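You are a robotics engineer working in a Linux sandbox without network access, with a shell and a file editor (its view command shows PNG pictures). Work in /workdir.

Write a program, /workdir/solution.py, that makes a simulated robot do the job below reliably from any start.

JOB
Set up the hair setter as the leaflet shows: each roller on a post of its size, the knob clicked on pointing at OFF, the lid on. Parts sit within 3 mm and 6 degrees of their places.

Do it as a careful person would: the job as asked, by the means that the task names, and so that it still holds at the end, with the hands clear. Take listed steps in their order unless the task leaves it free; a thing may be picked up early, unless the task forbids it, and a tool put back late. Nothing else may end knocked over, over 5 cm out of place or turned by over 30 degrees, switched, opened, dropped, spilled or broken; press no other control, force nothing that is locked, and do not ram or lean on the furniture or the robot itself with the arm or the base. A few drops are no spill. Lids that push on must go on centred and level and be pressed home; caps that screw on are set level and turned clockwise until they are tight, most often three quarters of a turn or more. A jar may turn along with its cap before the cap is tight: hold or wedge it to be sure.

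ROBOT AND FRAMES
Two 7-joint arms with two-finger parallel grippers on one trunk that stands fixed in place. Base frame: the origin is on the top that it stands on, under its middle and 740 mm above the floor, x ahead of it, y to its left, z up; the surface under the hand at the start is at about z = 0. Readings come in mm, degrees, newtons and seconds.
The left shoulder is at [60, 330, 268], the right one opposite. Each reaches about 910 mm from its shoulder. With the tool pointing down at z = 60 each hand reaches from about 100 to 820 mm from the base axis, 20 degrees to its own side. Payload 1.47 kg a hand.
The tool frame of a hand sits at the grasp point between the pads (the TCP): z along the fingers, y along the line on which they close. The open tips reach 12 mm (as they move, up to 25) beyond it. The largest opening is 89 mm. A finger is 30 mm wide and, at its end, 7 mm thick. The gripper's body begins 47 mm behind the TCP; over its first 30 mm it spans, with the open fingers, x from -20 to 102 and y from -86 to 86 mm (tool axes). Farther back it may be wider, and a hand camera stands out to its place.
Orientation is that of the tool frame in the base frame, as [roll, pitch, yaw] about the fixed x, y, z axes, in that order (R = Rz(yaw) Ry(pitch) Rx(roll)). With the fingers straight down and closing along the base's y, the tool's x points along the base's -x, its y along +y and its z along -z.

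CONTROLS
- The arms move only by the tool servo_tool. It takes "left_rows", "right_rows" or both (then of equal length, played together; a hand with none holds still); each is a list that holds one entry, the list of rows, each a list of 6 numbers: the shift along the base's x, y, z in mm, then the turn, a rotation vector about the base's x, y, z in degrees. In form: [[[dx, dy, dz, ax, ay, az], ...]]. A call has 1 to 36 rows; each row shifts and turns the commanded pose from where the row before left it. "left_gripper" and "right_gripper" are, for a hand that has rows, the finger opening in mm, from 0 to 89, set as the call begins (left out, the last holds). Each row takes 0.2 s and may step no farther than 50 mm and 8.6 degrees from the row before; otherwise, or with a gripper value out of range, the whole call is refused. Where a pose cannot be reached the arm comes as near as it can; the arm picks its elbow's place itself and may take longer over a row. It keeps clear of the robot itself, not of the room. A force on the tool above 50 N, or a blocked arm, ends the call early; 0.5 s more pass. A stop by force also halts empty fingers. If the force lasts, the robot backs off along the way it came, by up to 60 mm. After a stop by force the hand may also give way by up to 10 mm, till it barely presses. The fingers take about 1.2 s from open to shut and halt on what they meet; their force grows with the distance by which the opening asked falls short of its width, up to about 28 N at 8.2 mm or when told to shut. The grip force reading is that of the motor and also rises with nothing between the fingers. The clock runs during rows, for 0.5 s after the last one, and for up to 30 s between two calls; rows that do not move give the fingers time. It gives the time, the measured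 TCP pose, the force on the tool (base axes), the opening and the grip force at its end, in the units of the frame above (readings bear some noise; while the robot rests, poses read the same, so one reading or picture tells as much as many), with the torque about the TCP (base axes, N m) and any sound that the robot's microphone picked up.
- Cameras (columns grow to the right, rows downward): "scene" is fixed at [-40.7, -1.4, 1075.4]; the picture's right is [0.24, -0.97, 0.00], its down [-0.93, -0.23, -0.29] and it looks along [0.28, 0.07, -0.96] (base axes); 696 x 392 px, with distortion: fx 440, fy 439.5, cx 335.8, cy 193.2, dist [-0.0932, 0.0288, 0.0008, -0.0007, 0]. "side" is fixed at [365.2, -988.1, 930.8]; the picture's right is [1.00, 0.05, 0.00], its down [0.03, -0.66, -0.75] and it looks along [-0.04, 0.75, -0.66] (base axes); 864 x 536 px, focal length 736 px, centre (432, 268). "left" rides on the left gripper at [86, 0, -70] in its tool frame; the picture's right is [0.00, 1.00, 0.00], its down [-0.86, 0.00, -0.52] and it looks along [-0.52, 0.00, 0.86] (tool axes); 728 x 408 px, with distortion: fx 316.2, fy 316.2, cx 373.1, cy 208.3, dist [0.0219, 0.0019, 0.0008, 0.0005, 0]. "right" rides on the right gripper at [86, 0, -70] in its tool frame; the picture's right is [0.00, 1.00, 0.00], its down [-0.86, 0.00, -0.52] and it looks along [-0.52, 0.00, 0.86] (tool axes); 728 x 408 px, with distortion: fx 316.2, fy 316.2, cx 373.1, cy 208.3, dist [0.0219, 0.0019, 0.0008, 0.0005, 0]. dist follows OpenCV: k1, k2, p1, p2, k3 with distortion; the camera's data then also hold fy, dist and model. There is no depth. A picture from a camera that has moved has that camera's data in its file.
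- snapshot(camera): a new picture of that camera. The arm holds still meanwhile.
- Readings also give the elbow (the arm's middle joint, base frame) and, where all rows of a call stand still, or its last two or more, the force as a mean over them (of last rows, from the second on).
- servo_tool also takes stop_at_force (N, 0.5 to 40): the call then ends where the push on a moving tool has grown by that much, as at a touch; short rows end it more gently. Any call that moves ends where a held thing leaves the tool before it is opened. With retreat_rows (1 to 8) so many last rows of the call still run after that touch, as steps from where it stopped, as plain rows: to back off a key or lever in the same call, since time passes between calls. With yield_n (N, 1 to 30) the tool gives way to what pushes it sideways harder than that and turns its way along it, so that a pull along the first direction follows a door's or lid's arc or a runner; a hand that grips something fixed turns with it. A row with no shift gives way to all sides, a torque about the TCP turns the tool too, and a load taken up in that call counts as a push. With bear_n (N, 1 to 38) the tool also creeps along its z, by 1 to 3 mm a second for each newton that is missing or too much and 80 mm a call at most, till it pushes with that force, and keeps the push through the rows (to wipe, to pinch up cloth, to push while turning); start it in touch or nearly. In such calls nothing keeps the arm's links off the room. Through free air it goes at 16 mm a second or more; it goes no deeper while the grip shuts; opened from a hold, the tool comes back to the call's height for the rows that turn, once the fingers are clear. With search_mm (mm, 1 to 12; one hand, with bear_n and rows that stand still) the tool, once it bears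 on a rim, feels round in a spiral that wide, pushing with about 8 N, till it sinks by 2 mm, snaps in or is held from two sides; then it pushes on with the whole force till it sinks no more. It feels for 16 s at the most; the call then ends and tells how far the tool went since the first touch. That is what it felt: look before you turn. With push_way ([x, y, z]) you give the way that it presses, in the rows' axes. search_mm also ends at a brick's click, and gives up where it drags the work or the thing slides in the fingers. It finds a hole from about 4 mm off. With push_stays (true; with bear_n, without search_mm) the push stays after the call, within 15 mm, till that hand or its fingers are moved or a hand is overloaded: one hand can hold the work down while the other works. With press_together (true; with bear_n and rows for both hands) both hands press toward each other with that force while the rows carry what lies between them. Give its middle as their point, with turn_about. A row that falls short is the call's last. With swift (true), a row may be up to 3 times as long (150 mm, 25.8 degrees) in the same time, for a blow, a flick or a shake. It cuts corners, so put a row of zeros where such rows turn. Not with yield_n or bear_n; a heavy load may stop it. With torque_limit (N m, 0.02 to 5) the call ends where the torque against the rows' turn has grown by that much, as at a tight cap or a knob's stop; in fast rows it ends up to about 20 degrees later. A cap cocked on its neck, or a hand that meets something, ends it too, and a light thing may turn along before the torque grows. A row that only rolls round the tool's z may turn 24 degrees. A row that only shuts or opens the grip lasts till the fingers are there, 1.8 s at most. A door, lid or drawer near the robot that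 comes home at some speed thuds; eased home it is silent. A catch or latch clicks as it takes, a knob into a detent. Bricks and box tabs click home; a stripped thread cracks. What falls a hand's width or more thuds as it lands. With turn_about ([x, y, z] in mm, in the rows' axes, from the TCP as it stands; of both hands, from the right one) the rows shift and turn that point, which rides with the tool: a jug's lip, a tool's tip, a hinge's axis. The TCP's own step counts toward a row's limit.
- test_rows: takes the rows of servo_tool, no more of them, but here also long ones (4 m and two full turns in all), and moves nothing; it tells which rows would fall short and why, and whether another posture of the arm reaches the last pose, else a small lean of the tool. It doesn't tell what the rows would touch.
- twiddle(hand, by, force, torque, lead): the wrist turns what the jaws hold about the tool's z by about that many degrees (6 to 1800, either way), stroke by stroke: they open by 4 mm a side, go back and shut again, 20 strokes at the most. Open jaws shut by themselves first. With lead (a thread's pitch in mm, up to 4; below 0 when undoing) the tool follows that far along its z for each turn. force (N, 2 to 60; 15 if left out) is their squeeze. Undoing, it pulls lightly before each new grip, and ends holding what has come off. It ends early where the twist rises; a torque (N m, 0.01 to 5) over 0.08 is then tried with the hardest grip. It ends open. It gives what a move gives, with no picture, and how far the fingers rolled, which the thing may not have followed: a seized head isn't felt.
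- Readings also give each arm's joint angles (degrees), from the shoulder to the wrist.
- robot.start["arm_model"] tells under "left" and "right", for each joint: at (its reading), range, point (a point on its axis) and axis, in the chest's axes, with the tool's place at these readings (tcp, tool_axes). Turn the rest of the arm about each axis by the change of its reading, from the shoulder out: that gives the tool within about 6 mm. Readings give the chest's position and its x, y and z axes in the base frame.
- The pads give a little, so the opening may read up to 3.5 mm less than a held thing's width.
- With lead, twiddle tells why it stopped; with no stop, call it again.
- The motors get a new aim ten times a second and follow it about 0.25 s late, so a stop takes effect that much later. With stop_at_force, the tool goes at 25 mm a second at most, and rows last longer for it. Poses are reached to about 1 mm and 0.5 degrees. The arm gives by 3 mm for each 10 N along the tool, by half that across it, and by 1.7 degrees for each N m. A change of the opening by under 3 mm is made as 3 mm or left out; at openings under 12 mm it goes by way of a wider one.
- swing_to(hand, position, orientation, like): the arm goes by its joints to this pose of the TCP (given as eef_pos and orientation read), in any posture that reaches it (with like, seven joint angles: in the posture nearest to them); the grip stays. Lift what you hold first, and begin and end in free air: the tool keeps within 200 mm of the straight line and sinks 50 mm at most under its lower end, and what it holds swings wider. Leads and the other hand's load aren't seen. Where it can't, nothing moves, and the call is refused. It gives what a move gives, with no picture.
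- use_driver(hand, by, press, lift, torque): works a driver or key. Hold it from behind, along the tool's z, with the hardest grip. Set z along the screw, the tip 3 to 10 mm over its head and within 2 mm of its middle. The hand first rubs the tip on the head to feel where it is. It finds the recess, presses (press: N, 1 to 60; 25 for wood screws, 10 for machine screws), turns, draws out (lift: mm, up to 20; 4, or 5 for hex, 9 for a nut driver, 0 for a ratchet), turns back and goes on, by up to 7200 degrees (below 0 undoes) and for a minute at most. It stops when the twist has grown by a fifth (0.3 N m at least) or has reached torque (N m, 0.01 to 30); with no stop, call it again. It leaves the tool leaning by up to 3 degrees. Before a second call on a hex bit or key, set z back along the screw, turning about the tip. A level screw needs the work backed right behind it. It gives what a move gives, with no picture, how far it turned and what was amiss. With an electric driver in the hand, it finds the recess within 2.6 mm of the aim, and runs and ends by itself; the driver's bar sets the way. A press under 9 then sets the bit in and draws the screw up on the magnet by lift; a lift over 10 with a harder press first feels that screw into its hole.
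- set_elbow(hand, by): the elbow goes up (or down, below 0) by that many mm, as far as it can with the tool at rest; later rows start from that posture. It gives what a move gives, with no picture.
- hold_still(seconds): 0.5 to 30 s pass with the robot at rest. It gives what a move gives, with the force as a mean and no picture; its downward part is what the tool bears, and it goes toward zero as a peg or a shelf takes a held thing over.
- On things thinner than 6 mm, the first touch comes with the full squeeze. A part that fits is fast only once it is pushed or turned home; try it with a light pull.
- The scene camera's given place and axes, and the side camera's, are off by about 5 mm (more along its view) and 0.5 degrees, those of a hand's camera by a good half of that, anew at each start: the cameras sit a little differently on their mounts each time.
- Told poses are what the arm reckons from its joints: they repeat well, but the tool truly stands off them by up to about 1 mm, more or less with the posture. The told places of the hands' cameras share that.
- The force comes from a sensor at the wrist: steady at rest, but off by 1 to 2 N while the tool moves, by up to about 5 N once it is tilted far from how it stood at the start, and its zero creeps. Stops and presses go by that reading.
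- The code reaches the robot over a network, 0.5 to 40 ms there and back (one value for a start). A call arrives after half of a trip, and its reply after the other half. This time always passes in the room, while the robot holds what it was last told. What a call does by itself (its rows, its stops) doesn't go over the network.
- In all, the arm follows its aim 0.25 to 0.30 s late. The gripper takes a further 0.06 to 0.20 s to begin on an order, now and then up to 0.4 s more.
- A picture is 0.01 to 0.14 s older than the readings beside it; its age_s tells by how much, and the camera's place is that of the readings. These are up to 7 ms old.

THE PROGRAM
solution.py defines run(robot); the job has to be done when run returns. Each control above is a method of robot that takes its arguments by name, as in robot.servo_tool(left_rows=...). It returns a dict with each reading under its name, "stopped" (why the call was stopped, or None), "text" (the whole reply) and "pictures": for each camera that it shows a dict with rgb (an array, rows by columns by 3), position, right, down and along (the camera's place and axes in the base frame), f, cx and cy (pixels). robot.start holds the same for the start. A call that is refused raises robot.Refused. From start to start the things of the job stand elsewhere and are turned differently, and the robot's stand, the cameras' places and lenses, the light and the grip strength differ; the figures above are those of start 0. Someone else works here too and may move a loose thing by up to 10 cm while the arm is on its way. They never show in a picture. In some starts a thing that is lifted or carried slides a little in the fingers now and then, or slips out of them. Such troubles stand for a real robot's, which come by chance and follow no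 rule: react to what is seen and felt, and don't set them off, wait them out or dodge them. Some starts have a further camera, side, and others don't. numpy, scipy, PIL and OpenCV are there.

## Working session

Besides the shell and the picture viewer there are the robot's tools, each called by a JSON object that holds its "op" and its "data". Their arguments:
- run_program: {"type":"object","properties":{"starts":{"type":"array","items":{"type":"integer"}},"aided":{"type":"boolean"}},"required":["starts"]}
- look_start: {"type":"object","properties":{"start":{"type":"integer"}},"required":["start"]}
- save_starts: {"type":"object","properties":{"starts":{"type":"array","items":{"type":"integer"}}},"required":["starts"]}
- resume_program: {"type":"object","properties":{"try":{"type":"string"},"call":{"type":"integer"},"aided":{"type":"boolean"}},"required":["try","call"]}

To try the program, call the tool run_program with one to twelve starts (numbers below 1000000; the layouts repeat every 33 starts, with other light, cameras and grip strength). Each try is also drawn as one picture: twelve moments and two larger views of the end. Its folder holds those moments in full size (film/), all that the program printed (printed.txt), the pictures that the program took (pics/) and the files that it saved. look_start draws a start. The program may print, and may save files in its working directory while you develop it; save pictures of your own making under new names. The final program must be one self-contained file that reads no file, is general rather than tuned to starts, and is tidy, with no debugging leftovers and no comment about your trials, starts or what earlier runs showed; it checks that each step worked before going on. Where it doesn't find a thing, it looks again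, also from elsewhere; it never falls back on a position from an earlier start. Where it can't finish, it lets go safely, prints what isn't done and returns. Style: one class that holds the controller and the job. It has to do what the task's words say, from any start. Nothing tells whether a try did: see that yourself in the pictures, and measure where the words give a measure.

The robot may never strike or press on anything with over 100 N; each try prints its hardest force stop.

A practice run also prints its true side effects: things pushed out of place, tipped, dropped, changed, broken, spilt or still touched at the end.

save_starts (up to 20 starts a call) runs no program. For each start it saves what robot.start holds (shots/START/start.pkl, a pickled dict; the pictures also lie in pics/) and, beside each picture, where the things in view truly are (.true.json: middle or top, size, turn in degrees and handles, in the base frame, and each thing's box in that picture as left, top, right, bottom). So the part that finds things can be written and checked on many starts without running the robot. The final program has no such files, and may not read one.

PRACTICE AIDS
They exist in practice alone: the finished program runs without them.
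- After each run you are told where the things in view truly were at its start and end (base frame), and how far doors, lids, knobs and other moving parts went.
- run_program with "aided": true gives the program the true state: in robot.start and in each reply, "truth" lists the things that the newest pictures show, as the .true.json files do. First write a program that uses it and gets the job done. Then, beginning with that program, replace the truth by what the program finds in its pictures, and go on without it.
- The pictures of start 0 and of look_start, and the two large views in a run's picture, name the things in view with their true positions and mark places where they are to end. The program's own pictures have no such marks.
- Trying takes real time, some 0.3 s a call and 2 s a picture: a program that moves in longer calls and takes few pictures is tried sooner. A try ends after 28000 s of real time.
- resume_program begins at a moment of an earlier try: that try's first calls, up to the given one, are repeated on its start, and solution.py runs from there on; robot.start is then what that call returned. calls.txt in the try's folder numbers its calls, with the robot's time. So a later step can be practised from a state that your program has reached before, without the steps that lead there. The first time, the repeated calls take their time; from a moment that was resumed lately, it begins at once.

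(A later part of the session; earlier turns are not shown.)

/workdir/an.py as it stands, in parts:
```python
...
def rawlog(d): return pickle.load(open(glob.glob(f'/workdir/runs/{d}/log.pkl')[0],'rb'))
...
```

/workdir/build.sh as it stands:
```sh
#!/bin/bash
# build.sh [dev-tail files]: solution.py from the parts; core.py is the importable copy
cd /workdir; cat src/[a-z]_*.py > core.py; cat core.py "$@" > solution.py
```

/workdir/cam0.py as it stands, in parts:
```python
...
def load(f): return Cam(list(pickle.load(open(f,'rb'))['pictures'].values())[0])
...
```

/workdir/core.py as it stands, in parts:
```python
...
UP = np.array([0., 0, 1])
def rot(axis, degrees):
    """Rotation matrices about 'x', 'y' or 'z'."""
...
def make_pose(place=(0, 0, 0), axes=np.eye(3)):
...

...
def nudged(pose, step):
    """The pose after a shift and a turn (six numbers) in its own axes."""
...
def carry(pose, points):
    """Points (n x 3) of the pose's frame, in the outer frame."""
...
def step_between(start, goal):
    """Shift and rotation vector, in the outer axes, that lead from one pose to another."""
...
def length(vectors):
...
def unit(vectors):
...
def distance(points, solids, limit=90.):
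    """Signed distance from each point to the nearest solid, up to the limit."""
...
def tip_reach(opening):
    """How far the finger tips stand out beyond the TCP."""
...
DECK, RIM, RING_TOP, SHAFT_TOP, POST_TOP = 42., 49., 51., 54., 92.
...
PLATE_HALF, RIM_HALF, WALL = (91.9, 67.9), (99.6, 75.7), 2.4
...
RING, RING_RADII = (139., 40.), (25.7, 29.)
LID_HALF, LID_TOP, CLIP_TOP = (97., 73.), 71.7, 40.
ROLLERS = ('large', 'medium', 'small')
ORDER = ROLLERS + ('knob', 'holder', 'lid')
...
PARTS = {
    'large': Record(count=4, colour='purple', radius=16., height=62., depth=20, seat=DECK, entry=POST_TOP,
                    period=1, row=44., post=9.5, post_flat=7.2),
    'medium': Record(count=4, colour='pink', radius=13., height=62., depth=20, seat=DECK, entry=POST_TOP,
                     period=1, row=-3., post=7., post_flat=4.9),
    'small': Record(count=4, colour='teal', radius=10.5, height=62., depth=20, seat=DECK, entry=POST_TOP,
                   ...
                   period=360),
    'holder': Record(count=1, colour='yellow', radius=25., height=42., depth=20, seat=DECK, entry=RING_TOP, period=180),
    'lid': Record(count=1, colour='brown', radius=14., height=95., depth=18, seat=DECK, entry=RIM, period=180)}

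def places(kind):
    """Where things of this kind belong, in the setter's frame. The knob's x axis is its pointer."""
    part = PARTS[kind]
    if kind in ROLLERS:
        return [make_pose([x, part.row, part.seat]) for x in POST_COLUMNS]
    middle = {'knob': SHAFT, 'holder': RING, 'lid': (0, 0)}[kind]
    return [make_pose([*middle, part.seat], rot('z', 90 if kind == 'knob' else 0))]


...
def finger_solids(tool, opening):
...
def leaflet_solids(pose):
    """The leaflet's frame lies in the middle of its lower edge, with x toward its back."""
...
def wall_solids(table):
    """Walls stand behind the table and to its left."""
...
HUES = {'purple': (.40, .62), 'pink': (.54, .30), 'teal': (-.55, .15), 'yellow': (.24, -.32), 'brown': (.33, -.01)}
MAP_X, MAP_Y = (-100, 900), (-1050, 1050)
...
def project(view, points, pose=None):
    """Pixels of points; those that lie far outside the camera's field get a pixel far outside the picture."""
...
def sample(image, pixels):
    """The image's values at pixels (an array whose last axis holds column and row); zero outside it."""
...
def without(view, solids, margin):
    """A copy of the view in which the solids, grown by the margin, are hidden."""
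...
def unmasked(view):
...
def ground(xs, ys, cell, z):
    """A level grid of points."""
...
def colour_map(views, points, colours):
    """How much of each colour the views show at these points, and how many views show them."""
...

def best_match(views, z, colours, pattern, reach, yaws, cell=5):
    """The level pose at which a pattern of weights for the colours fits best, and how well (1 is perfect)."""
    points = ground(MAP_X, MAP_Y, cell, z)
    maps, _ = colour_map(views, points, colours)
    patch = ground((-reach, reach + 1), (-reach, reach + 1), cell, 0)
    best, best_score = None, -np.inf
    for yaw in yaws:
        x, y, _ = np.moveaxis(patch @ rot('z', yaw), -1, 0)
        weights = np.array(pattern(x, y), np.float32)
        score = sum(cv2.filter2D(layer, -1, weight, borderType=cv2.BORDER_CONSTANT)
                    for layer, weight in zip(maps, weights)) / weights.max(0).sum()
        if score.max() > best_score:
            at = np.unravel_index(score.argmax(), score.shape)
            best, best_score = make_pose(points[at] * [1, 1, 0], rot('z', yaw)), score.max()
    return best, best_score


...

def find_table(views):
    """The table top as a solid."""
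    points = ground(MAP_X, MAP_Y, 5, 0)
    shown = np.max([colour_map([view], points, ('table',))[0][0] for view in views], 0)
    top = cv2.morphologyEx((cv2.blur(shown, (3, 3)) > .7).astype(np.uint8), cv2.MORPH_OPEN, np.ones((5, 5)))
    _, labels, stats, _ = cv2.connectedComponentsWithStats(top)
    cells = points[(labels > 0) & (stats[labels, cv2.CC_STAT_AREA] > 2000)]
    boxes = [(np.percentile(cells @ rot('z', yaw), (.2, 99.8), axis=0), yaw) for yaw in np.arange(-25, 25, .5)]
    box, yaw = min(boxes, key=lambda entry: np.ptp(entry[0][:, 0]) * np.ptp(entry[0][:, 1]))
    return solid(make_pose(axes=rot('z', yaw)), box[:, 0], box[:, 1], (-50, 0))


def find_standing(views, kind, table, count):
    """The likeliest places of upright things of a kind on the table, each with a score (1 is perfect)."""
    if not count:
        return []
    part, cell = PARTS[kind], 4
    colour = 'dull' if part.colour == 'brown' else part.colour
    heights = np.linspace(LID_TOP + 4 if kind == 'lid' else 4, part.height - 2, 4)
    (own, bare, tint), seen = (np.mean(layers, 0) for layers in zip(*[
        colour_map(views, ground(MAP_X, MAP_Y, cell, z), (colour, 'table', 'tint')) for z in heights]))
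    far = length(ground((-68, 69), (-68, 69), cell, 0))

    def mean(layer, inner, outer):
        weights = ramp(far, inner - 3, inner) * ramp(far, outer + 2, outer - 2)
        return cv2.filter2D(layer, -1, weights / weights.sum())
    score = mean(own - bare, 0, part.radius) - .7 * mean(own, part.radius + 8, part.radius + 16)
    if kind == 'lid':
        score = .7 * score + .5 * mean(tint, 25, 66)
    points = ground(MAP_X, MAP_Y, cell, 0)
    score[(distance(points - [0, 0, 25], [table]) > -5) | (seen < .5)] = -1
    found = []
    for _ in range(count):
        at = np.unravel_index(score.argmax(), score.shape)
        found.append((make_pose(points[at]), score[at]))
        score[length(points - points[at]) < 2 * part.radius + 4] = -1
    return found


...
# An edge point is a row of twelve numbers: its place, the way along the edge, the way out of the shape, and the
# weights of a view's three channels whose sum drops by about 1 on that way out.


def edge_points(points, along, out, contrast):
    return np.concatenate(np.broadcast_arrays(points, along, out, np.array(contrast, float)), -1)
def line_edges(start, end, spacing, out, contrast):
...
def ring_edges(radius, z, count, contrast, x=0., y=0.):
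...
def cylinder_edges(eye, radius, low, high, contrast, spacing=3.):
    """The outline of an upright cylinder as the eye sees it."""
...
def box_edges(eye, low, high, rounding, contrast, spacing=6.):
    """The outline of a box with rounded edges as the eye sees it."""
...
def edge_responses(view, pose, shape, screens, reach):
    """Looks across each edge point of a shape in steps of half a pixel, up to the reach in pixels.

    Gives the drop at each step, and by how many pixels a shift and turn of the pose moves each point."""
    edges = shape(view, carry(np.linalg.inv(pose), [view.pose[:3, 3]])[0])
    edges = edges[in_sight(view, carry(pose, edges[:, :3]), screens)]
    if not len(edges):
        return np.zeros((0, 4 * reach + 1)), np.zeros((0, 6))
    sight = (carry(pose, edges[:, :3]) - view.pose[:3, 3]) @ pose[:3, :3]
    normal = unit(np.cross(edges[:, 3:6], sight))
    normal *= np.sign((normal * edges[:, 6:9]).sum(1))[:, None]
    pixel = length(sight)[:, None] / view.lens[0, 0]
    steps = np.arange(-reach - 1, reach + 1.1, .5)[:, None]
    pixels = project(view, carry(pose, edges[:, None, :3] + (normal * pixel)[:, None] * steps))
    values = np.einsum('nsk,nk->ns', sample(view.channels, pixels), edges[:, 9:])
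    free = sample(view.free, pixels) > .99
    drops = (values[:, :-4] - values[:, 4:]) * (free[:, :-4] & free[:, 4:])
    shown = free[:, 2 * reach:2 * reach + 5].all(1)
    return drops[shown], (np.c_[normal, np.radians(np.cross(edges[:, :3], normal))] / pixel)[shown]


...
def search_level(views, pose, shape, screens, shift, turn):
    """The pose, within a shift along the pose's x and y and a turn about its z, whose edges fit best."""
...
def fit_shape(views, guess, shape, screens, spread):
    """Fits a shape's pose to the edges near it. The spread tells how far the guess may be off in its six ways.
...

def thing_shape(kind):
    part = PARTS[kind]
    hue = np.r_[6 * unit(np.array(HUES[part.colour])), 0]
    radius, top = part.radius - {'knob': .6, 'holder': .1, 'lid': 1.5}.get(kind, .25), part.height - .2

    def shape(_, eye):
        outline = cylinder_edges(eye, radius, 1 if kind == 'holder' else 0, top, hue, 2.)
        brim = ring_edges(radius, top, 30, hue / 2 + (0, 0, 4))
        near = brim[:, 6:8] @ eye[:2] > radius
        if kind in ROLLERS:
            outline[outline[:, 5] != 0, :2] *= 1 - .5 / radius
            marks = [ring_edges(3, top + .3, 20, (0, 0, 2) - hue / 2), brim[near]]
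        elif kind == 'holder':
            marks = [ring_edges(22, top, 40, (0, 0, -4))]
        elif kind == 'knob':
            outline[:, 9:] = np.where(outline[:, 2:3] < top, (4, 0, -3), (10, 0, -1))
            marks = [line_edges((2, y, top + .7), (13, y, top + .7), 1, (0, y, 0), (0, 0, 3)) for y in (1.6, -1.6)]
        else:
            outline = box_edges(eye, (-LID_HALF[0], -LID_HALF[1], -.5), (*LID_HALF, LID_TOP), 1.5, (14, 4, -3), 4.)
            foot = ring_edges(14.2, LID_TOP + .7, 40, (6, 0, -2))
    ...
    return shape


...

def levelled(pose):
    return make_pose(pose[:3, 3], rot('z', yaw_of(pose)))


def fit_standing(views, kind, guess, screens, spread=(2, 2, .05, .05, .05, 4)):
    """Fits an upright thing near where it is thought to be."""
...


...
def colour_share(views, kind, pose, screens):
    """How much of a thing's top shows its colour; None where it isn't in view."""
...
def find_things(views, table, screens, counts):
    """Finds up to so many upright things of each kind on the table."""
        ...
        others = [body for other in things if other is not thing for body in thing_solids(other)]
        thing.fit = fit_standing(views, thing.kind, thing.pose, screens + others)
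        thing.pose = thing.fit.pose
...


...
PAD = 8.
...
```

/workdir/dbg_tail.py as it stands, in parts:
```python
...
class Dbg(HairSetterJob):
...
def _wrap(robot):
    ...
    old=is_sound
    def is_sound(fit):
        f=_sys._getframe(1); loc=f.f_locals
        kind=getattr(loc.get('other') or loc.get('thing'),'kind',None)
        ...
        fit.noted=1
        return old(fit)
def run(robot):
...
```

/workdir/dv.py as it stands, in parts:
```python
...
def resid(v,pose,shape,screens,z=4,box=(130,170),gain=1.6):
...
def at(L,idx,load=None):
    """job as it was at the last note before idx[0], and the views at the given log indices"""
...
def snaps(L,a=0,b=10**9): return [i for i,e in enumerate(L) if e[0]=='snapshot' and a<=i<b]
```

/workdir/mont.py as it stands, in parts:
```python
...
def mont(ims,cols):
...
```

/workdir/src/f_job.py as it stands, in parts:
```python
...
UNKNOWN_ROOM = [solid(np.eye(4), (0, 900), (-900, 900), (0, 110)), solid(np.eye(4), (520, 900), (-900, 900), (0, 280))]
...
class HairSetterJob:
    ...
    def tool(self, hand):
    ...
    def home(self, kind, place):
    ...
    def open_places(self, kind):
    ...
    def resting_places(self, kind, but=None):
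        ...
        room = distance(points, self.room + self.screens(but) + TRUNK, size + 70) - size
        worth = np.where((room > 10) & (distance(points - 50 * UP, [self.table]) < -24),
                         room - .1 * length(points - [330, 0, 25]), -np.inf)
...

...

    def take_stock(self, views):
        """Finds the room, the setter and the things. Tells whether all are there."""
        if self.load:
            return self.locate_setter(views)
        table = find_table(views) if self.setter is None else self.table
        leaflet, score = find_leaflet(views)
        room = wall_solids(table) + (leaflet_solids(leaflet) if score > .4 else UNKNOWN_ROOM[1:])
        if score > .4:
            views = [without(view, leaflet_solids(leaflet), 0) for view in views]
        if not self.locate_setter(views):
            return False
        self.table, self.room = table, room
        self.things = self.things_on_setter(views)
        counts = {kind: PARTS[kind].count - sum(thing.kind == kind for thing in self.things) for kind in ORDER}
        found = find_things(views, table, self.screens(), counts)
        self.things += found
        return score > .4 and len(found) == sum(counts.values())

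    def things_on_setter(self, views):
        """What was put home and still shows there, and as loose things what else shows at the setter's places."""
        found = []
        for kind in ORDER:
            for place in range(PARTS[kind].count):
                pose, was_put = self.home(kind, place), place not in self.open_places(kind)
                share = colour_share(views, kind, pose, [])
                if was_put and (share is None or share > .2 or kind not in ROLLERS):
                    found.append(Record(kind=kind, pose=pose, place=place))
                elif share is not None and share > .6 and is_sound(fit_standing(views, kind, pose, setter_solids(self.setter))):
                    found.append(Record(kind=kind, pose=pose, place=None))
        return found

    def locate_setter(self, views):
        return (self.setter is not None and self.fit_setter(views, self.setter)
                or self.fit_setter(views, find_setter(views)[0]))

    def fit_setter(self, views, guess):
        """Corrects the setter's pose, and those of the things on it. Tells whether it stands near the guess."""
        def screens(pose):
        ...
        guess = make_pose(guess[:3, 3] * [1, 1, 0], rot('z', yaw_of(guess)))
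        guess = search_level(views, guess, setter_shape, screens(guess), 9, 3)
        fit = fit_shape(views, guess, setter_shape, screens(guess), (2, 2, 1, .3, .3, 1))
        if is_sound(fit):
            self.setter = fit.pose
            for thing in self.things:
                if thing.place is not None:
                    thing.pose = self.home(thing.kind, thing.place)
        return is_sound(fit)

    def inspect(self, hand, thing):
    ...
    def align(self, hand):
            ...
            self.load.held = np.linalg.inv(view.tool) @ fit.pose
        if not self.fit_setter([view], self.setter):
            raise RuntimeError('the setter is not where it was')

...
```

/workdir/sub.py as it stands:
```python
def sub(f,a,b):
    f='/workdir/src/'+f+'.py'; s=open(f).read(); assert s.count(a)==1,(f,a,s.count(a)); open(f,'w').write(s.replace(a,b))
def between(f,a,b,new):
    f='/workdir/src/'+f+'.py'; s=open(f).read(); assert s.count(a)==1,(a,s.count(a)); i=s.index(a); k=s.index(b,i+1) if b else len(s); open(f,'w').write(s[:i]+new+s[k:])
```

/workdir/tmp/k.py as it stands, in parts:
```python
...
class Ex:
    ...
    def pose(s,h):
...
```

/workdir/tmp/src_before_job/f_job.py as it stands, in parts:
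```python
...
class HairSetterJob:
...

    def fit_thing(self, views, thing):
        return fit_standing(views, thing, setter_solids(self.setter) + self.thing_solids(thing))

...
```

View /workdir/tmp/a.png

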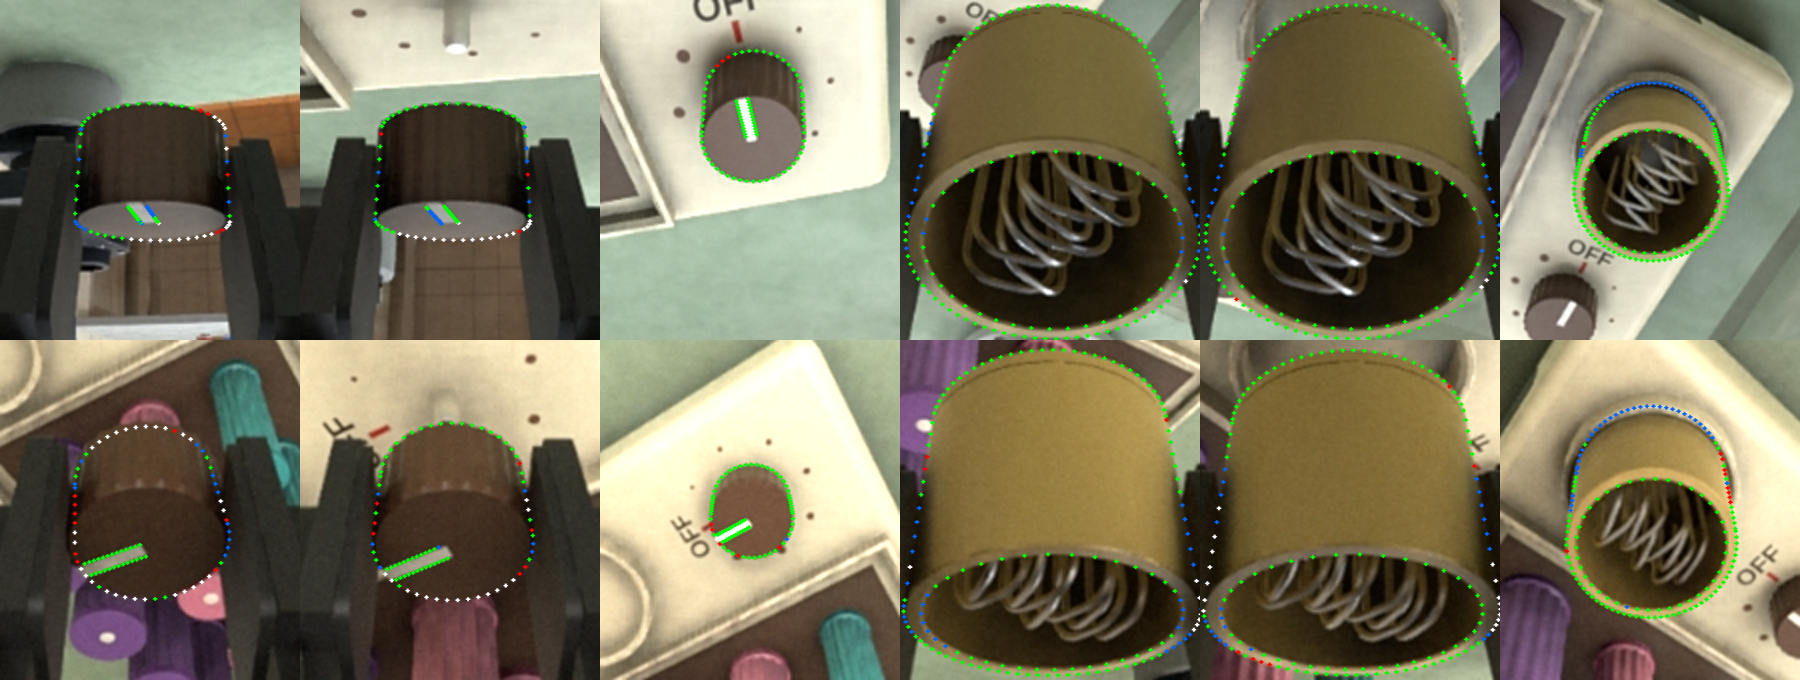

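```bash
cd /workdir && export OMP_NUM_THREADS=1; python - <<'EOF'
from an import *
ims=[]; lids=[]
for d in ('013_start0','013_start2'):
    L=rawlog(d); kind=None; A=[]; c=0
    for i,(n,a,v,_) in enumerate(L):
        if n=='snapshot': s=i
        if n=='note' and a['tag']=='fit':
            if a['where']=='inspect' and a['main']: kind=a['kind']
            if a['where'] in('inspect','confirm') and a['kind']=='holder' and (a['main'] or a['where']=='confirm') and len(A)<3:
                j,(w,)=at(L,[s]); t=[t for t in w.truth if 'holder' in t['name']][0]; P=make_pose(a['pose'][:3,3],rot('z',t['yaw']))
                im=sample(w.rgb,project(w,carry(P,ground((-25,25),(-25,25),.2,40))))[:,:,::-1]; A.append(im); ims.append(np.clip(im*1.6,0,255).astype(np.uint8))
            if a['where']=='confirm' and kind=='lid' and not c:
                c=1; j,(w,)=at(L,[s]); lids.append(resid(unmasked(w),a['pose'],thing_shape(kind),finger_solids(w.tool,w.opening),z=2,box=(375,300),gain=1.3))
cv2.imwrite('tmp/a.png',np.vstack([mont(ims,6),mont(lids,2)]))
EOF
```

```text
(no output)
```

View /workdir/tmp/a.png

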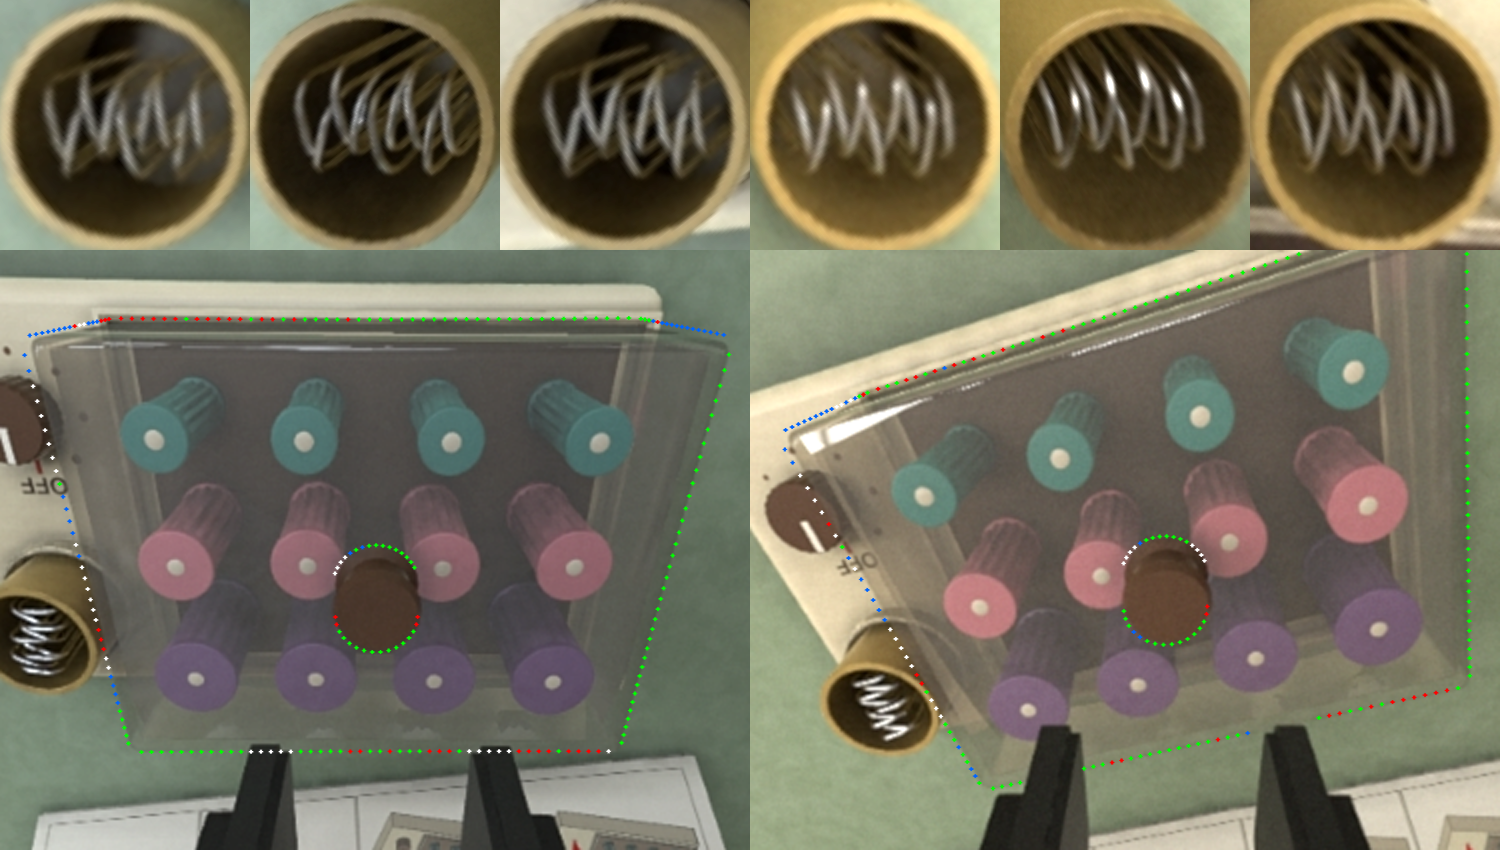

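```bash
cd /workdir && export OMP_NUM_THREADS=1; cat > coll.py <<'EOF'
from an import *
def collect(d,kinds,wheres):
    L=rawlog(d); kind=None
    for i,(n,a,v,_) in enumerate(L):
        if n=='snapshot': s=i
        if n=='note' and a['tag']=='fit':
            if a['where']=='inspect' and a['main']: kind=a['kind']
            if a['where'] in wheres and kind in kinds and (a['main'] or a['where']!='inspect'):
                j,(w,)=at(L,[s]); yield Record(d=d,i=s,j=j,w=w,kind=kind,where=a['where'],pose=a['pose'],share=a['share'])
EOF
python - <<'EOF'
from coll import *
H=[]
for d in ('013_start0','013_start2'):
    for c in collect(d,['holder'],['inspect','confirm']):
        t=[t for t in c.w.truth if 'holder' in t['name']][0]; del c.w.layers,c.w.colours; H.append((c.w,make_pose(c.pose[:3,3],rot('z',t['yaw']))))
pickle.dump(H,open('tmp/holders.pkl','wb'))
ims=[]
for z in (38.5,39.5,40.5):
    A=[sample(w.channels,project(w,carry(P,ground((-20,20),(-20,20),.08,z))))[...,2] for w,P in H]; A=[a/a.mean() for a in A]
    im=cv2.cvtColor(np.clip(np.mean(A,0)*70,0,255).astype(np.uint8),cv2.COLOR_GRAY2BGR)
    for k in range(0,500,125): im[k,:]=im[:,k]=(0,160,0)
    ims.append(im)
cv2.imwrite('tmp/a.png',mont(ims,3))
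EOF
```

```text
(no output)
```

View /workdir/tmp/a.png

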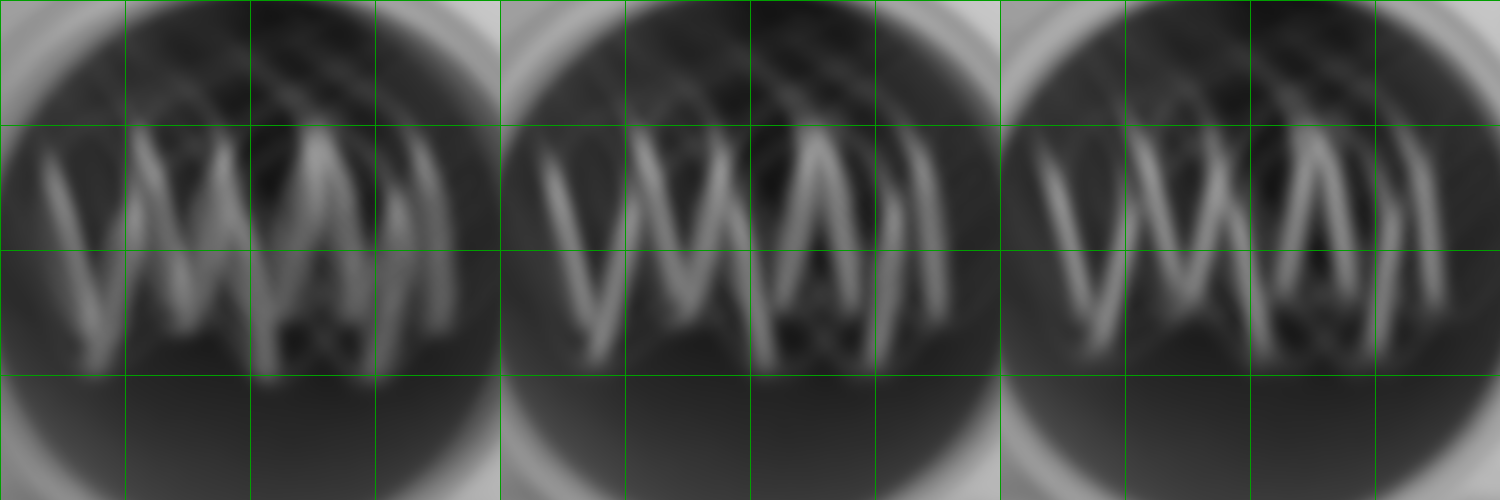

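```bash
cd /workdir && export OMP_NUM_THREADS=1; python - <<'EOF'
from sub import *
sub('b_things',"LID_HALF, LID_TOP, CLIP_TOP = (97., 73.), 71.7, 40.","LID_HALF, LID_TOP = (97., 73.), 71.7")
sub('b_things',"entry=RING_TOP, period=180)","entry=RING_TOP, period=360)")
sub('b_things','''

def places(kind):''','''
# Bright stripes that tell how a thing is turned, the knob's pointer and the tops of the clips: their height, their
# width, and x, y and direction of each.
STRIPES = {'knob': (18.3, 3.5, [(8, 0, 0)]),
           'holder': (40, 1.7, [(-.6, -14.7, 14), (2.2, -10.8, -14), (-2.6, -7, 16), (-1.8, -3.4, -13), (2.2, -.1, 12),
                                (-2, 3.6, -11), (-2, 7, 11), (2.4, 10.8, -7), (-1, 14.3, 6)])}


def places(kind):''')
sub('d_fit',"# weights of a view's three channels whose sum drops by about 1 on that way out.\n","# weights of a view's three channels whose sum drops by about 1 on that way out.\n\nANY_CHANGE = (0, 0, 0)\n")
sub('d_fit','''    values = np.einsum('nsk,nk->ns', sample(view.channels, pixels), edges[:, 9:])
    free = sample(view.free, pixels) > .99
    drops = (values[:, :-4] - values[:, 4:]) * (free[:, :-4] & free[:, 4:])
''','''    values, free = sample(view.channels, pixels), sample(view.free, pixels) > .99
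    change, weights = values[:, :-4] - values[:, 4:], edges[:, None, 9:]
    drops = np.where(weights.any(-1), (change * weights).sum(-1), length(change * (8, 8, 3)) - .12)
    drops *= free[:, :-4] & free[:, 4:]
''')
between('d_fit','def thing_shape','def levelled','''def thing_shape(kind, on_table=True):
    """The brown knob and the clear lid differ in a known way from the table only."""
    part = PARTS[kind]
    hue = np.r_[6 * unit(np.array(HUES[part.colour])), 0]
    radius, top = part.radius - {'knob': .6, 'holder': .1, 'lid': 1.2}.get(kind, .25), part.height - .2

    def shape(_, eye):
        outline = cylinder_edges(eye, radius, 1 if kind == 'holder' else 0, top, hue, 2.)
        brim = ring_edges(radius, top, 30, hue / 2 + (0, 0, 4))
        near = brim[:, 6:8] @ eye[:2] > radius
        if kind in ROLLERS:
            outline[outline[:, 5] != 0, :2] *= 1 - .5 / radius
            marks = [ring_edges(3, top + .3, 20, (0, 0, 2) - hue / 2), brim[near]]
        elif kind == 'holder':
            marks = [ring_edges(22, top, 40, (0, 0, -4))]
        elif kind == 'knob':
            outline[:, 9:] = np.where(outline[:, 2:3] < top, (4, 0, -3), (10, 0, -1))
            marks = [line_edges((2, y, top + .7), (13, y, top + .7), 1, (0, y, 0), (0, 0, 3)) for y in (1.6, -1.6)]
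        else:
            box = box_edges(eye, (-LID_HALF[0], -LID_HALF[1], -.5), (*LID_HALF, LID_TOP), 1.5, (14, 4, -3), 4.)
            foot = ring_edges(14.2, LID_TOP + .7, 40, (6, 0, -2))
            outline = np.concatenate([box[on_table | (box[:, 2] > LID_TOP - 3)], foot[foot[:, 6:8] @ unit(eye[:2]) > .3],
                                      ring_edges(radius, top, 30, (6, 0, -1))[~near]])
            marks = []
        if part.colour == 'brown' and not on_table:
            outline[:, 9:] = ANY_CHANGE
        return np.concatenate([outline] + (marks if eye[2] > part.height else []))
    return shape


def turned_to_mark(views, kind, pose):
    """Turns a knob's or holder's pose till its stripes lie on bright ones in the views."""
    if kind not in STRIPES:
        return pose
    z, width, stripes = STRIPES[kind]
    patch = [(x, y, 0) for y in (-width, 0, width) for x in range(-4, 5)]
    points = np.concatenate([carry(make_pose([x, y, z], rot('z', way)), patch) for x, y, way in stripes])
    poses, total = pose @ make_pose(axes=rot('z', np.arange(360))), 0
    for view in views:
        pixels = project(view, carry(poses, points)).reshape(360, -1, 3, 9, 2)
        light = sample(view.channels, pixels)[..., 2]
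        total += ((light[:, :, 1] - light[:, :, ::2].max(2)) * sample(view.free, pixels).min(2)).sum((1, 2))
    return poses[total.argmax()]


''')
between('d_fit','def fit_standing','def is_sound','''def fit_thing(views, kind, guess, screens, spread=(2, 2, .05, .05, .05, 4)):
    """Fits an upright thing near where it is thought to be."""
    shape = thing_shape(kind, guess[2, 3] < 20)
    guess = turned_to_mark(views, kind, search_level(views, guess, shape, screens, 9, 3 * (kind == 'lid')))
    fit = fit_shape(views, guess, shape, screens, spread)
    if kind == 'holder':
        fit.pose = turned_to_mark(views, kind, fit.pose)
    return fit


def fit_held(view, kind, held):
    """Fits a thing in the fingers, also where it has slid in them."""
    shape, screens = thing_shape(kind, False), finger_solids(view.tool, view.opening)
    views = [without(unmasked(view), screens, 2)]
    fit = fit_shape(views, view.tool @ held, shape, screens, (.4, .4, .4, .3, .3, 2))
    if fit.share > .78:
        return fit
    pad = view.tool @ make_pose([0, 0, tip_reach(view.opening) - PAD])
    guesses = [nudged(pad, [x, 0, z, 0, turn, 0]) @ np.linalg.inv(pad) @ view.tool @ held
               for x, z, turn in product((0, -4, 4), (0, -4, 4, 8, 12), (0, -4, 4, -9, 9))]
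    slid = max((fit_shape(views, guess, shape, screens, (2, 2, 2, 2, 2, 3)) for guess in guesses),
               key=lambda other: other.share)
    return slid if slid.share > fit.share + .12 else fit


''')
sub('d_fit','thing.fit = fit_standing(','thing.fit = fit_thing(')
between('c_vision','def best_match','def find_table','''def best_match(views, table, z, colours, pattern, reach, yaws, cell=5):
    """The level pose on the table at which a pattern of weights for the colours fits best, and how well (0 to 1)."""
    points = ground(MAP_X, MAP_Y, cell, z)
    maps, _ = colour_map(views, points, colours)
    inside = on_top(table, points, 40)
    patch = ground((-reach, reach + 1), (-reach, reach + 1), cell, 0)
    best, best_score = None, -np.inf
    for yaw in yaws:
        x, y, _ = np.moveaxis(patch @ rot('z', yaw), -1, 0)
        weights = np.array(pattern(x, y), np.float32)
        score = inside * sum(cv2.filter2D(layer, -1, weight, borderType=cv2.BORDER_CONSTANT)
                             for layer, weight in zip(maps, weights)) / weights.max(0).sum()
        if score.max() > best_score:
            at = np.unravel_index(score.argmax(), score.shape)
            best, best_score = make_pose(points[at] * [1, 1, 0], rot('z', yaw)), score.max()
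    return best, best_score


def on_top(table, points, margin):
    """Whether the points lie over the table, so far from its edge."""
    return (np.abs(carry(np.linalg.inv(table.pose), points)[..., :2]) < table.half[:2] - margin).all(-1)


def find_setter(views, table):
    def pattern(x, y):
        plate = (np.abs(x) < PLATE_HALF[0]) & (np.abs(y) < PLATE_HALF[1])
        body = (np.abs(x - 38) < 141) & (np.abs(y) < 85)
        around = (np.abs(x - 38) < 156) & (np.abs(y) < 100) & ~body
        deck = body & ~plate
        return .4 * plate - .6 * deck, 1. * deck - .7 * plate - .7 * around, .7 * around - body
    return best_match(views, table, DECK, ('brown', 'cream', 'table'), pattern, 220, np.arange(0, 360, 3))[0]


def find_leaflet(views, table):
    """The leaflet's solids; none if it isn't seen."""
    def pattern(x, y):
        sheet = (x > 0) & (x < 25) & (np.abs(y) < 210)
        around = (x > -25) & (x < 15) & (np.abs(y) < 245) & ~sheet
        return 1. * sheet - around, .5 * around - sheet
    pose, score = best_match(views, table, 0, ('white', 'table'), pattern, 250, np.arange(-40, 41, 1.5))
    return leaflet_solids(pose) if score > .4 else []


''')
sub('c_vision',"score[(distance(points - [0, 0, 25], [table]) > -5) | (seen < .5)] = -1","score[~on_top(table, points, 5) | (seen < .5)] = -1")
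sub('f_job',"(distance(points - 50 * UP, [self.table]) < -24)","on_top(self.table, points, size + 40)")
between('f_job','    def take_stock','    def fit_setter','''    def take_stock(self, views):
        """Finds the room, the setter and the things. Tells whether all are there."""
        if self.load:
            return self.locate_setter(views)
        if self.setter is None:
            self.table = find_table(views)
        leaflet = find_leaflet(views, self.table)
        views = [without(view, leaflet, 0) for view in views]
        if not self.locate_setter(views):
            return False
        self.room = wall_solids(self.table) + (leaflet or UNKNOWN_ROOM[1:])
        self.things = self.things_on_setter(views)
        counts = {kind: PARTS[kind].count - sum(thing.kind == kind for thing in self.things) for kind in ORDER}
        found = find_things(views, self.table, self.screens(), counts)
        self.things += found
        return leaflet and len(found) == sum(counts.values())

    def things_on_setter(self, views):
        """What was put home and still shows there, and as loose things what else shows at the setter's places."""
        found = []
        for kind in ORDER:
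            for place in range(PARTS[kind].count):
                pose = self.home(kind, place)
                share = colour_share(views, kind, pose, [])
                if place not in self.open_places(kind):
                    if share is None or share > .2 or kind not in ROLLERS or self.clicked:
                        found.append(Record(kind=kind, pose=pose, place=place))
                elif share and share > .6 and any(is_sound(fit_thing([view], kind, pose, []), .75) for view in views):
                    found.append(Record(kind=kind, pose=pose, place=None))
        return found

    def locate_setter(self, views):
        guesses = [find_setter(views, self.table)] + ([] if self.setter is None else [self.setter])
        return any(self.fit_setter(view, guess) for guess in guesses
                   for view in sorted(views, key=lambda view: length((view.pose - guess)[:3, 3])))

''')
s=open('src/f_job.py').read()
s=s.replace("def fit_setter(self, views, guess)","def fit_setter(self, view, guess)").replace("search_level(views, guess, setter_shape","search_level([view], guess, setter_shape").replace("fit_shape(views, guess, setter_shape","fit_shape([view], guess, setter_shape").replace("self.fit_setter([view],","self.fit_setter(view,").replace("fit_standing(","fit_thing(")
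s=s.replace("""        if is_sound(fit):
            self.setter = fit.pose
            for thing in self.things:
                if thing.place is not None:
                    thing.pose = self.home(thing.kind, thing.place)
        return is_sound(fit)
""","""        if not is_sound(fit) or fit.doubt[:2].max() > 1:
            return False
        self.setter = fit.pose
        for thing in self.things:
            if thing.place is not None:
                thing.pose = self.home(thing.kind, thing.place)
        return True
""")
open('src/f_job.py','w').write(s)
EOF
./build.sh rec.py dbg_tail.py
cat > t12.py <<'EOF'
from coll import *
H=pickle.load(open('tmp/holders.pkl','rb')); print([round(step_between(P,turned_to_mark([w],'holder',P@make_pose(axes=rot('z',50))))[5]) for w,P in H])
for d in ('013_start0','013_start2'):
    for c in collect(d,['knob','lid'],['inspect','align','confirm']):
        w=c.w
        if c.i>815: break
        if c.where=='align':
            if held is None:
                L=rawlog(d); k=max(k for k in range(c.i) if any('gripper' in x for x in L[k][1])); c.j.state=L[k][2]; held=np.linalg.inv(c.j.tool(w.camera))@P; held[1,3]=0
            f=fit_held(w,c.kind,held); ref=w.tool@held
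        elif c.where=='inspect': f=fit_thing([w],c.kind,c.pose,[]); P=f.pose; ref=c.pose
        else:
            c.j.fit_setter(w,c.j.setter); ref=c.j.home(c.kind,0); f=fit_thing([w],c.kind,ref,[],(2,2,3,1,1,4))
        print(c.i,c.kind,c.where,'%.2f'%f.share,f.count,near(w.truth,f.pose,c.kind),step_between(ref,f.pose).round(1))
EOF
cat > t7.py <<'EOF'
from an import *
import time
for d in sys.argv[1:]:
    L=rawlog(d)
    for i in [i for i,e in enumerate(L) if e[0]=='note' and e[1]['tag']=='survey'][:6]:
        j,V=at(L,snaps(L,i)[:4]); t0=time.time(); ok=j.take_stock(V); tr=[t for v in V for t in v.truth or []]
        print(d,i,bool(ok),'%.1fs'%(time.time()-t0),'find',near(tr,find_setter(V,j.table),None),'fit',near(tr,j.setter,None),'placed',sum(t.place is not None for t in j.things),' '.join('%s:%.0f'%(t.kind[:2],length(near(tr,t.pose,t.kind)[:3])) for t in j.things if t.place is None and tr))
EOF
python t12.py & python t7.py 013_start0 013_start2 > tmp/o.txt; wait; cat tmp/o.txt
```

```text
[0, 0, 0, 0, 1, 0, 0, 0, 0, -1, -3, -1, -1, -3, -1, -1, -2, 0, 0, -2, -1, 0, -2, -1, 0, -2, 1, 0, -2, 0]
472 knob inspect 0.95 81 [-0.1  1.   0.   0.   0.  -0.9] [-0.  -0.   0.   0.   0.  -0.1]
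477 knob inspect 1.00 66 [ 0.4  0.7  0.  -0.   0.   0.4] [-0.1  0.   0.  -0.  -0.  -0.8]
482 knob inspect 1.00 85 [ 0.   0.2  0.  -0.   0.   1.1] [ 0.   0.   0.  -0.   0.  -0.1]Traceback (most recent call last):
  File "/workdir/t12.py", line 8, in <module>
    if held is None:
       ^^^^
NameError: name 'held' is not defined. Did you mean: 'help'?
Traceback (most recent call last):
  File "/workdir/t7.py", line 6, in <module>
    j,V=at(L,snaps(L,i)[:4]); t0=time.time(); ok=j.take_stock(V); tr=[t for v in V for t in v.truth or []]
                                                 ~~~~~~~~~~~~^^^
  File "/workdir/core.py", line 1224, in take_stock
    self.things = self.things_on_setter(views)
                  ~~~~~~~~~~~~~~~~~~~~~^^^^^^^
  File "/workdir/core.py", line 1240, in things_on_setter
    elif share and share > .6 and any(is_sound(fit_thing([view], kind, pose, []), .75) for view in views):
                                  ~~~^^^^^^^^^^^^^^^^^^^^^^^^^^^^^^^^^^^^^^^^^^^^^^^^^^^^^^^^^^^^^^^^^^^^
  File "/workdir/core.py", line 1240, in <genexpr>
    elif share and share > .6 and any(is_sound(fit_thing([view], kind, pose, []), .75) for view in views):
                                      ~~~~~~~~^^^^^^^^^^^^^^^^^^^^^^^^^^^^^^^^^^^^^^^^
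TypeError: is_sound() takes 1 positional argument but 2 were given
```

```bash
cd /workdir && export OMP_NUM_THREADS=1; python - <<'EOF'
from sub import *
sub('d_fit','''def is_sound(fit):
    return fit.share > .6 and''','''def is_sound(fit, share=.6):
    return fit.share > share and''')
s=open('dbg_tail.py').read().replace("def is_sound(fit):","def is_sound(fit,*a):").replace("return old(fit)","return old(fit,*a)"); open('dbg_tail.py','w').write(s)
s=open('t12.py').read().replace("P=f.pose; ref=c.pose","P=f.pose; ref=c.pose; held=None"); open('t12.py','w').write(s)
EOF
./build.sh rec.py dbg_tail.py; python t12.py & python t7.py 013_start0 013_start2 > tmp/o.txt; wait; cat tmp/o.txt
```

```text
[0, 0, 0, 0, 1, 0, 0, 0, 0, -1, -3, -1, -1, -3, -1, -1, -2, 0, 0, -2, -1, 0, -2, -1, 0, -2, 1, 0, -2, 0]
472 knob inspect 0.95 81 [-0.1  1.   0.   0.   0.  -0.9] [-0.  -0.   0.   0.   0.  -0.1]
477 knob inspect 1.00 66 [ 0.4  0.7  0.  -0.   0.   0.4] [-0.1  0.   0.  -0.  -0.  -0.8]
482 knob inspect 1.00 85 [ 0.   0.2  0.  -0.   0.   1.1] [ 0.   0.   0.  -0.   0.  -0.1]
490 knob align 1.00 57 [ 1.1  0.4 -0.1  0.2  0.2  1.5] [ 0.   0.1  0.4 -0.   0.1  0.2]
495 knob align 0.98 56 [ 0.8  0.3  0.   0.7 -0.9  0.9] [ 0.   0.   0.3 -0.   0.1  0.3]
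501 knob confirm 0.95 81 [ 1.8 -0.4  1.   0.   0.1  1. ] [ 1.1 -0.4  1.3 -0.   0.1 -0.4]
509 knob confirm 1.00 76 [ 1.1  0.7  0.8  0.1  0.2 -0.7] [ 0.8  0.3  1.1 -0.1  0.2 -2.1]
626 lid inspect 0.99 231 [ 0.2  1.1  0.4  0.  -0.1 -0.1] [-0.  0. -0.  0. -0. -0.]
630 lid inspect 0.96 205 [-0.   0.5  0.3 -0.  -0.2 -0.1] [ 0.  0. -0.  0. -0. -0.]
637 lid align 0.96 116 [-0.4  0.3  0.8  0.3  0.1  0.1] [ 0.3 -0.   0.1  0.   0.1 -0.1]
642 lid align 0.96 116 [-0.8 -0.   0.5 -0.4 -0.1  0.1] [-0.  -0.1 -0.3  0.1  0.2 -0.1]
648 lid confirm 0.87 122 [-1.2  0.1 -0.5 -0.   0.1 -0.5] [-0.2  0.6 -0.3 -0.   0.1 -0. ]
505 knob inspect 1.00 85 [-2.  -1.9 -0.   0.  -0.   1.2] [ 0.1  0.1  0.  -0.   0.  -1.2]
510 knob inspect 0.98 83 [-1.1 -0.6  0.   0.   0.   1.2] [ 0.   0.   0.  -0.   0.  -0.5]
518 knob align 0.95 53 [-0.4 -1.   0.2 -0.2  0.   0.6] [ 0.   0.2  0.2 -0.1  0.  -0.4]
523 knob align 0.93 52 [-0.9 -0.9 -0.4 -0.1 -0.   0.8] [-0.1  0.1  0.1 -0.   0.  -0.8]
529 knob confirm 1.00 85 [-1.  -2.1  0.6 -0.2  0.2  0.3] [ 0.1 -0.6  1.  -0.3  0.  -1.5]
537 knob confirm 1.00 74 [-0.7 -1.5  0.2 -0.   0.1  1.2] [ 0.  -0.7  0.6 -0.1  0.1 -0.5]
790 lid inspect 0.99 208 [-0.1  2.5 -0.7  0.1  0.  -0.5] [ 0.   0.1  0.   0.  -0.   0. ]
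794 lid inspect 0.97 183 [ 0.1  1.6 -0.6  0.1  0.  -0.5] [0.  0.1 0.1 0.  0.  0. ]
801 lid align 0.93 107 [-0.6 -0.1  0.3 -0.1  0.3 -0.5] [-0.  -0.2  0.8  0.   0.3 -0.1]
806 lid align 0.93 108 [-1.   0.8  1.1  0.4 -0.1 -0. ] [-0.3 -0.5  0.7 -0.   0.2 -0.1]
812 lid confirm 0.76 104 [-1.8 -0.3 -0.1  0.2  0.1 -0.4] [-0.5 -0.4 -0.1 -0.1  0.1 -0.1]
013_start0 3 True 6.9s find [-2.6  2.   0.   0.   0.   1. ] fit [-3.3  0.3 -0.3  0.   0.1  0.4] placed 0 la:2 la:1 la:3 la:3 me:2 me:2 me:2 me:2 sm:3 sm:4 sm:2 sm:2 ho:2 li:1 kn:2
013_start0 327 True 5.9s find [-2.6 -3.   0.   0.   0.   1. ] fit [-2.9  0.3 -0.3  0.1  0.1  0.3] placed 8 sm:2 sm:3 sm:2 sm:2 ho:2 li:2 kn:2
013_start0 609 True 5.4s find [-2.6  2.   0.   0.   0.   1. ] fit [-2.9  0.2 -0.2  0.   0.   0.4] placed 14 li:2
013_start2 3 True 4.5s find [-2.9 -0.9  0.   0.   0.   1. ] fit [-5.3 -1.1 -0.3 -0.1  0.1 -0.2] placed 0 li:314 la:4 la:4 la:4 la:5 me:4 me:5 me:4 me:4 sm:5 sm:3 sm:5 sm:5 ho:6 kn:266
013_start2 150 True 6.4s find [-2.9 -0.9  0.   0.   0.   1. ] fit [-5.3 -0.7  0.1 -0.1  0.1 -0.2] placed 3 la:5 me:4 me:4 me:4 me:4 sm:5 sm:3 sm:5 sm:5 ho:7 li:6 kn:7
013_start2 361 True 6.0s find [-2.9 -0.9  0.   0.   0.   1. ] fit [-5.  -0.9  0.2 -0.2  0.  -0.3] placed 8 sm:3 sm:4 sm:5 sm:4 ho:7 li:5 kn:6
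013_start2 772 True 5.5s find [-2.9 -0.9  0.   0.   0.   1. ] fit [-4.9 -1.   0.1 -0.1  0.1 -0.2] placed 14 li:5
013_start2 850 True 2.8s find [-7.9 -0.9  0.   0.   0.   1. ] fit [-5.2 -0.9  0.6 -0.1 -0.  -0.2] placed 14 li:1
013_start2 869 True 2.7s find [-2.9 -0.9  0.   0.   0.  -2. ] fit [-5.  -1.1  0.6 -0.2 -0.  -0.2] placed 14 li:1
```

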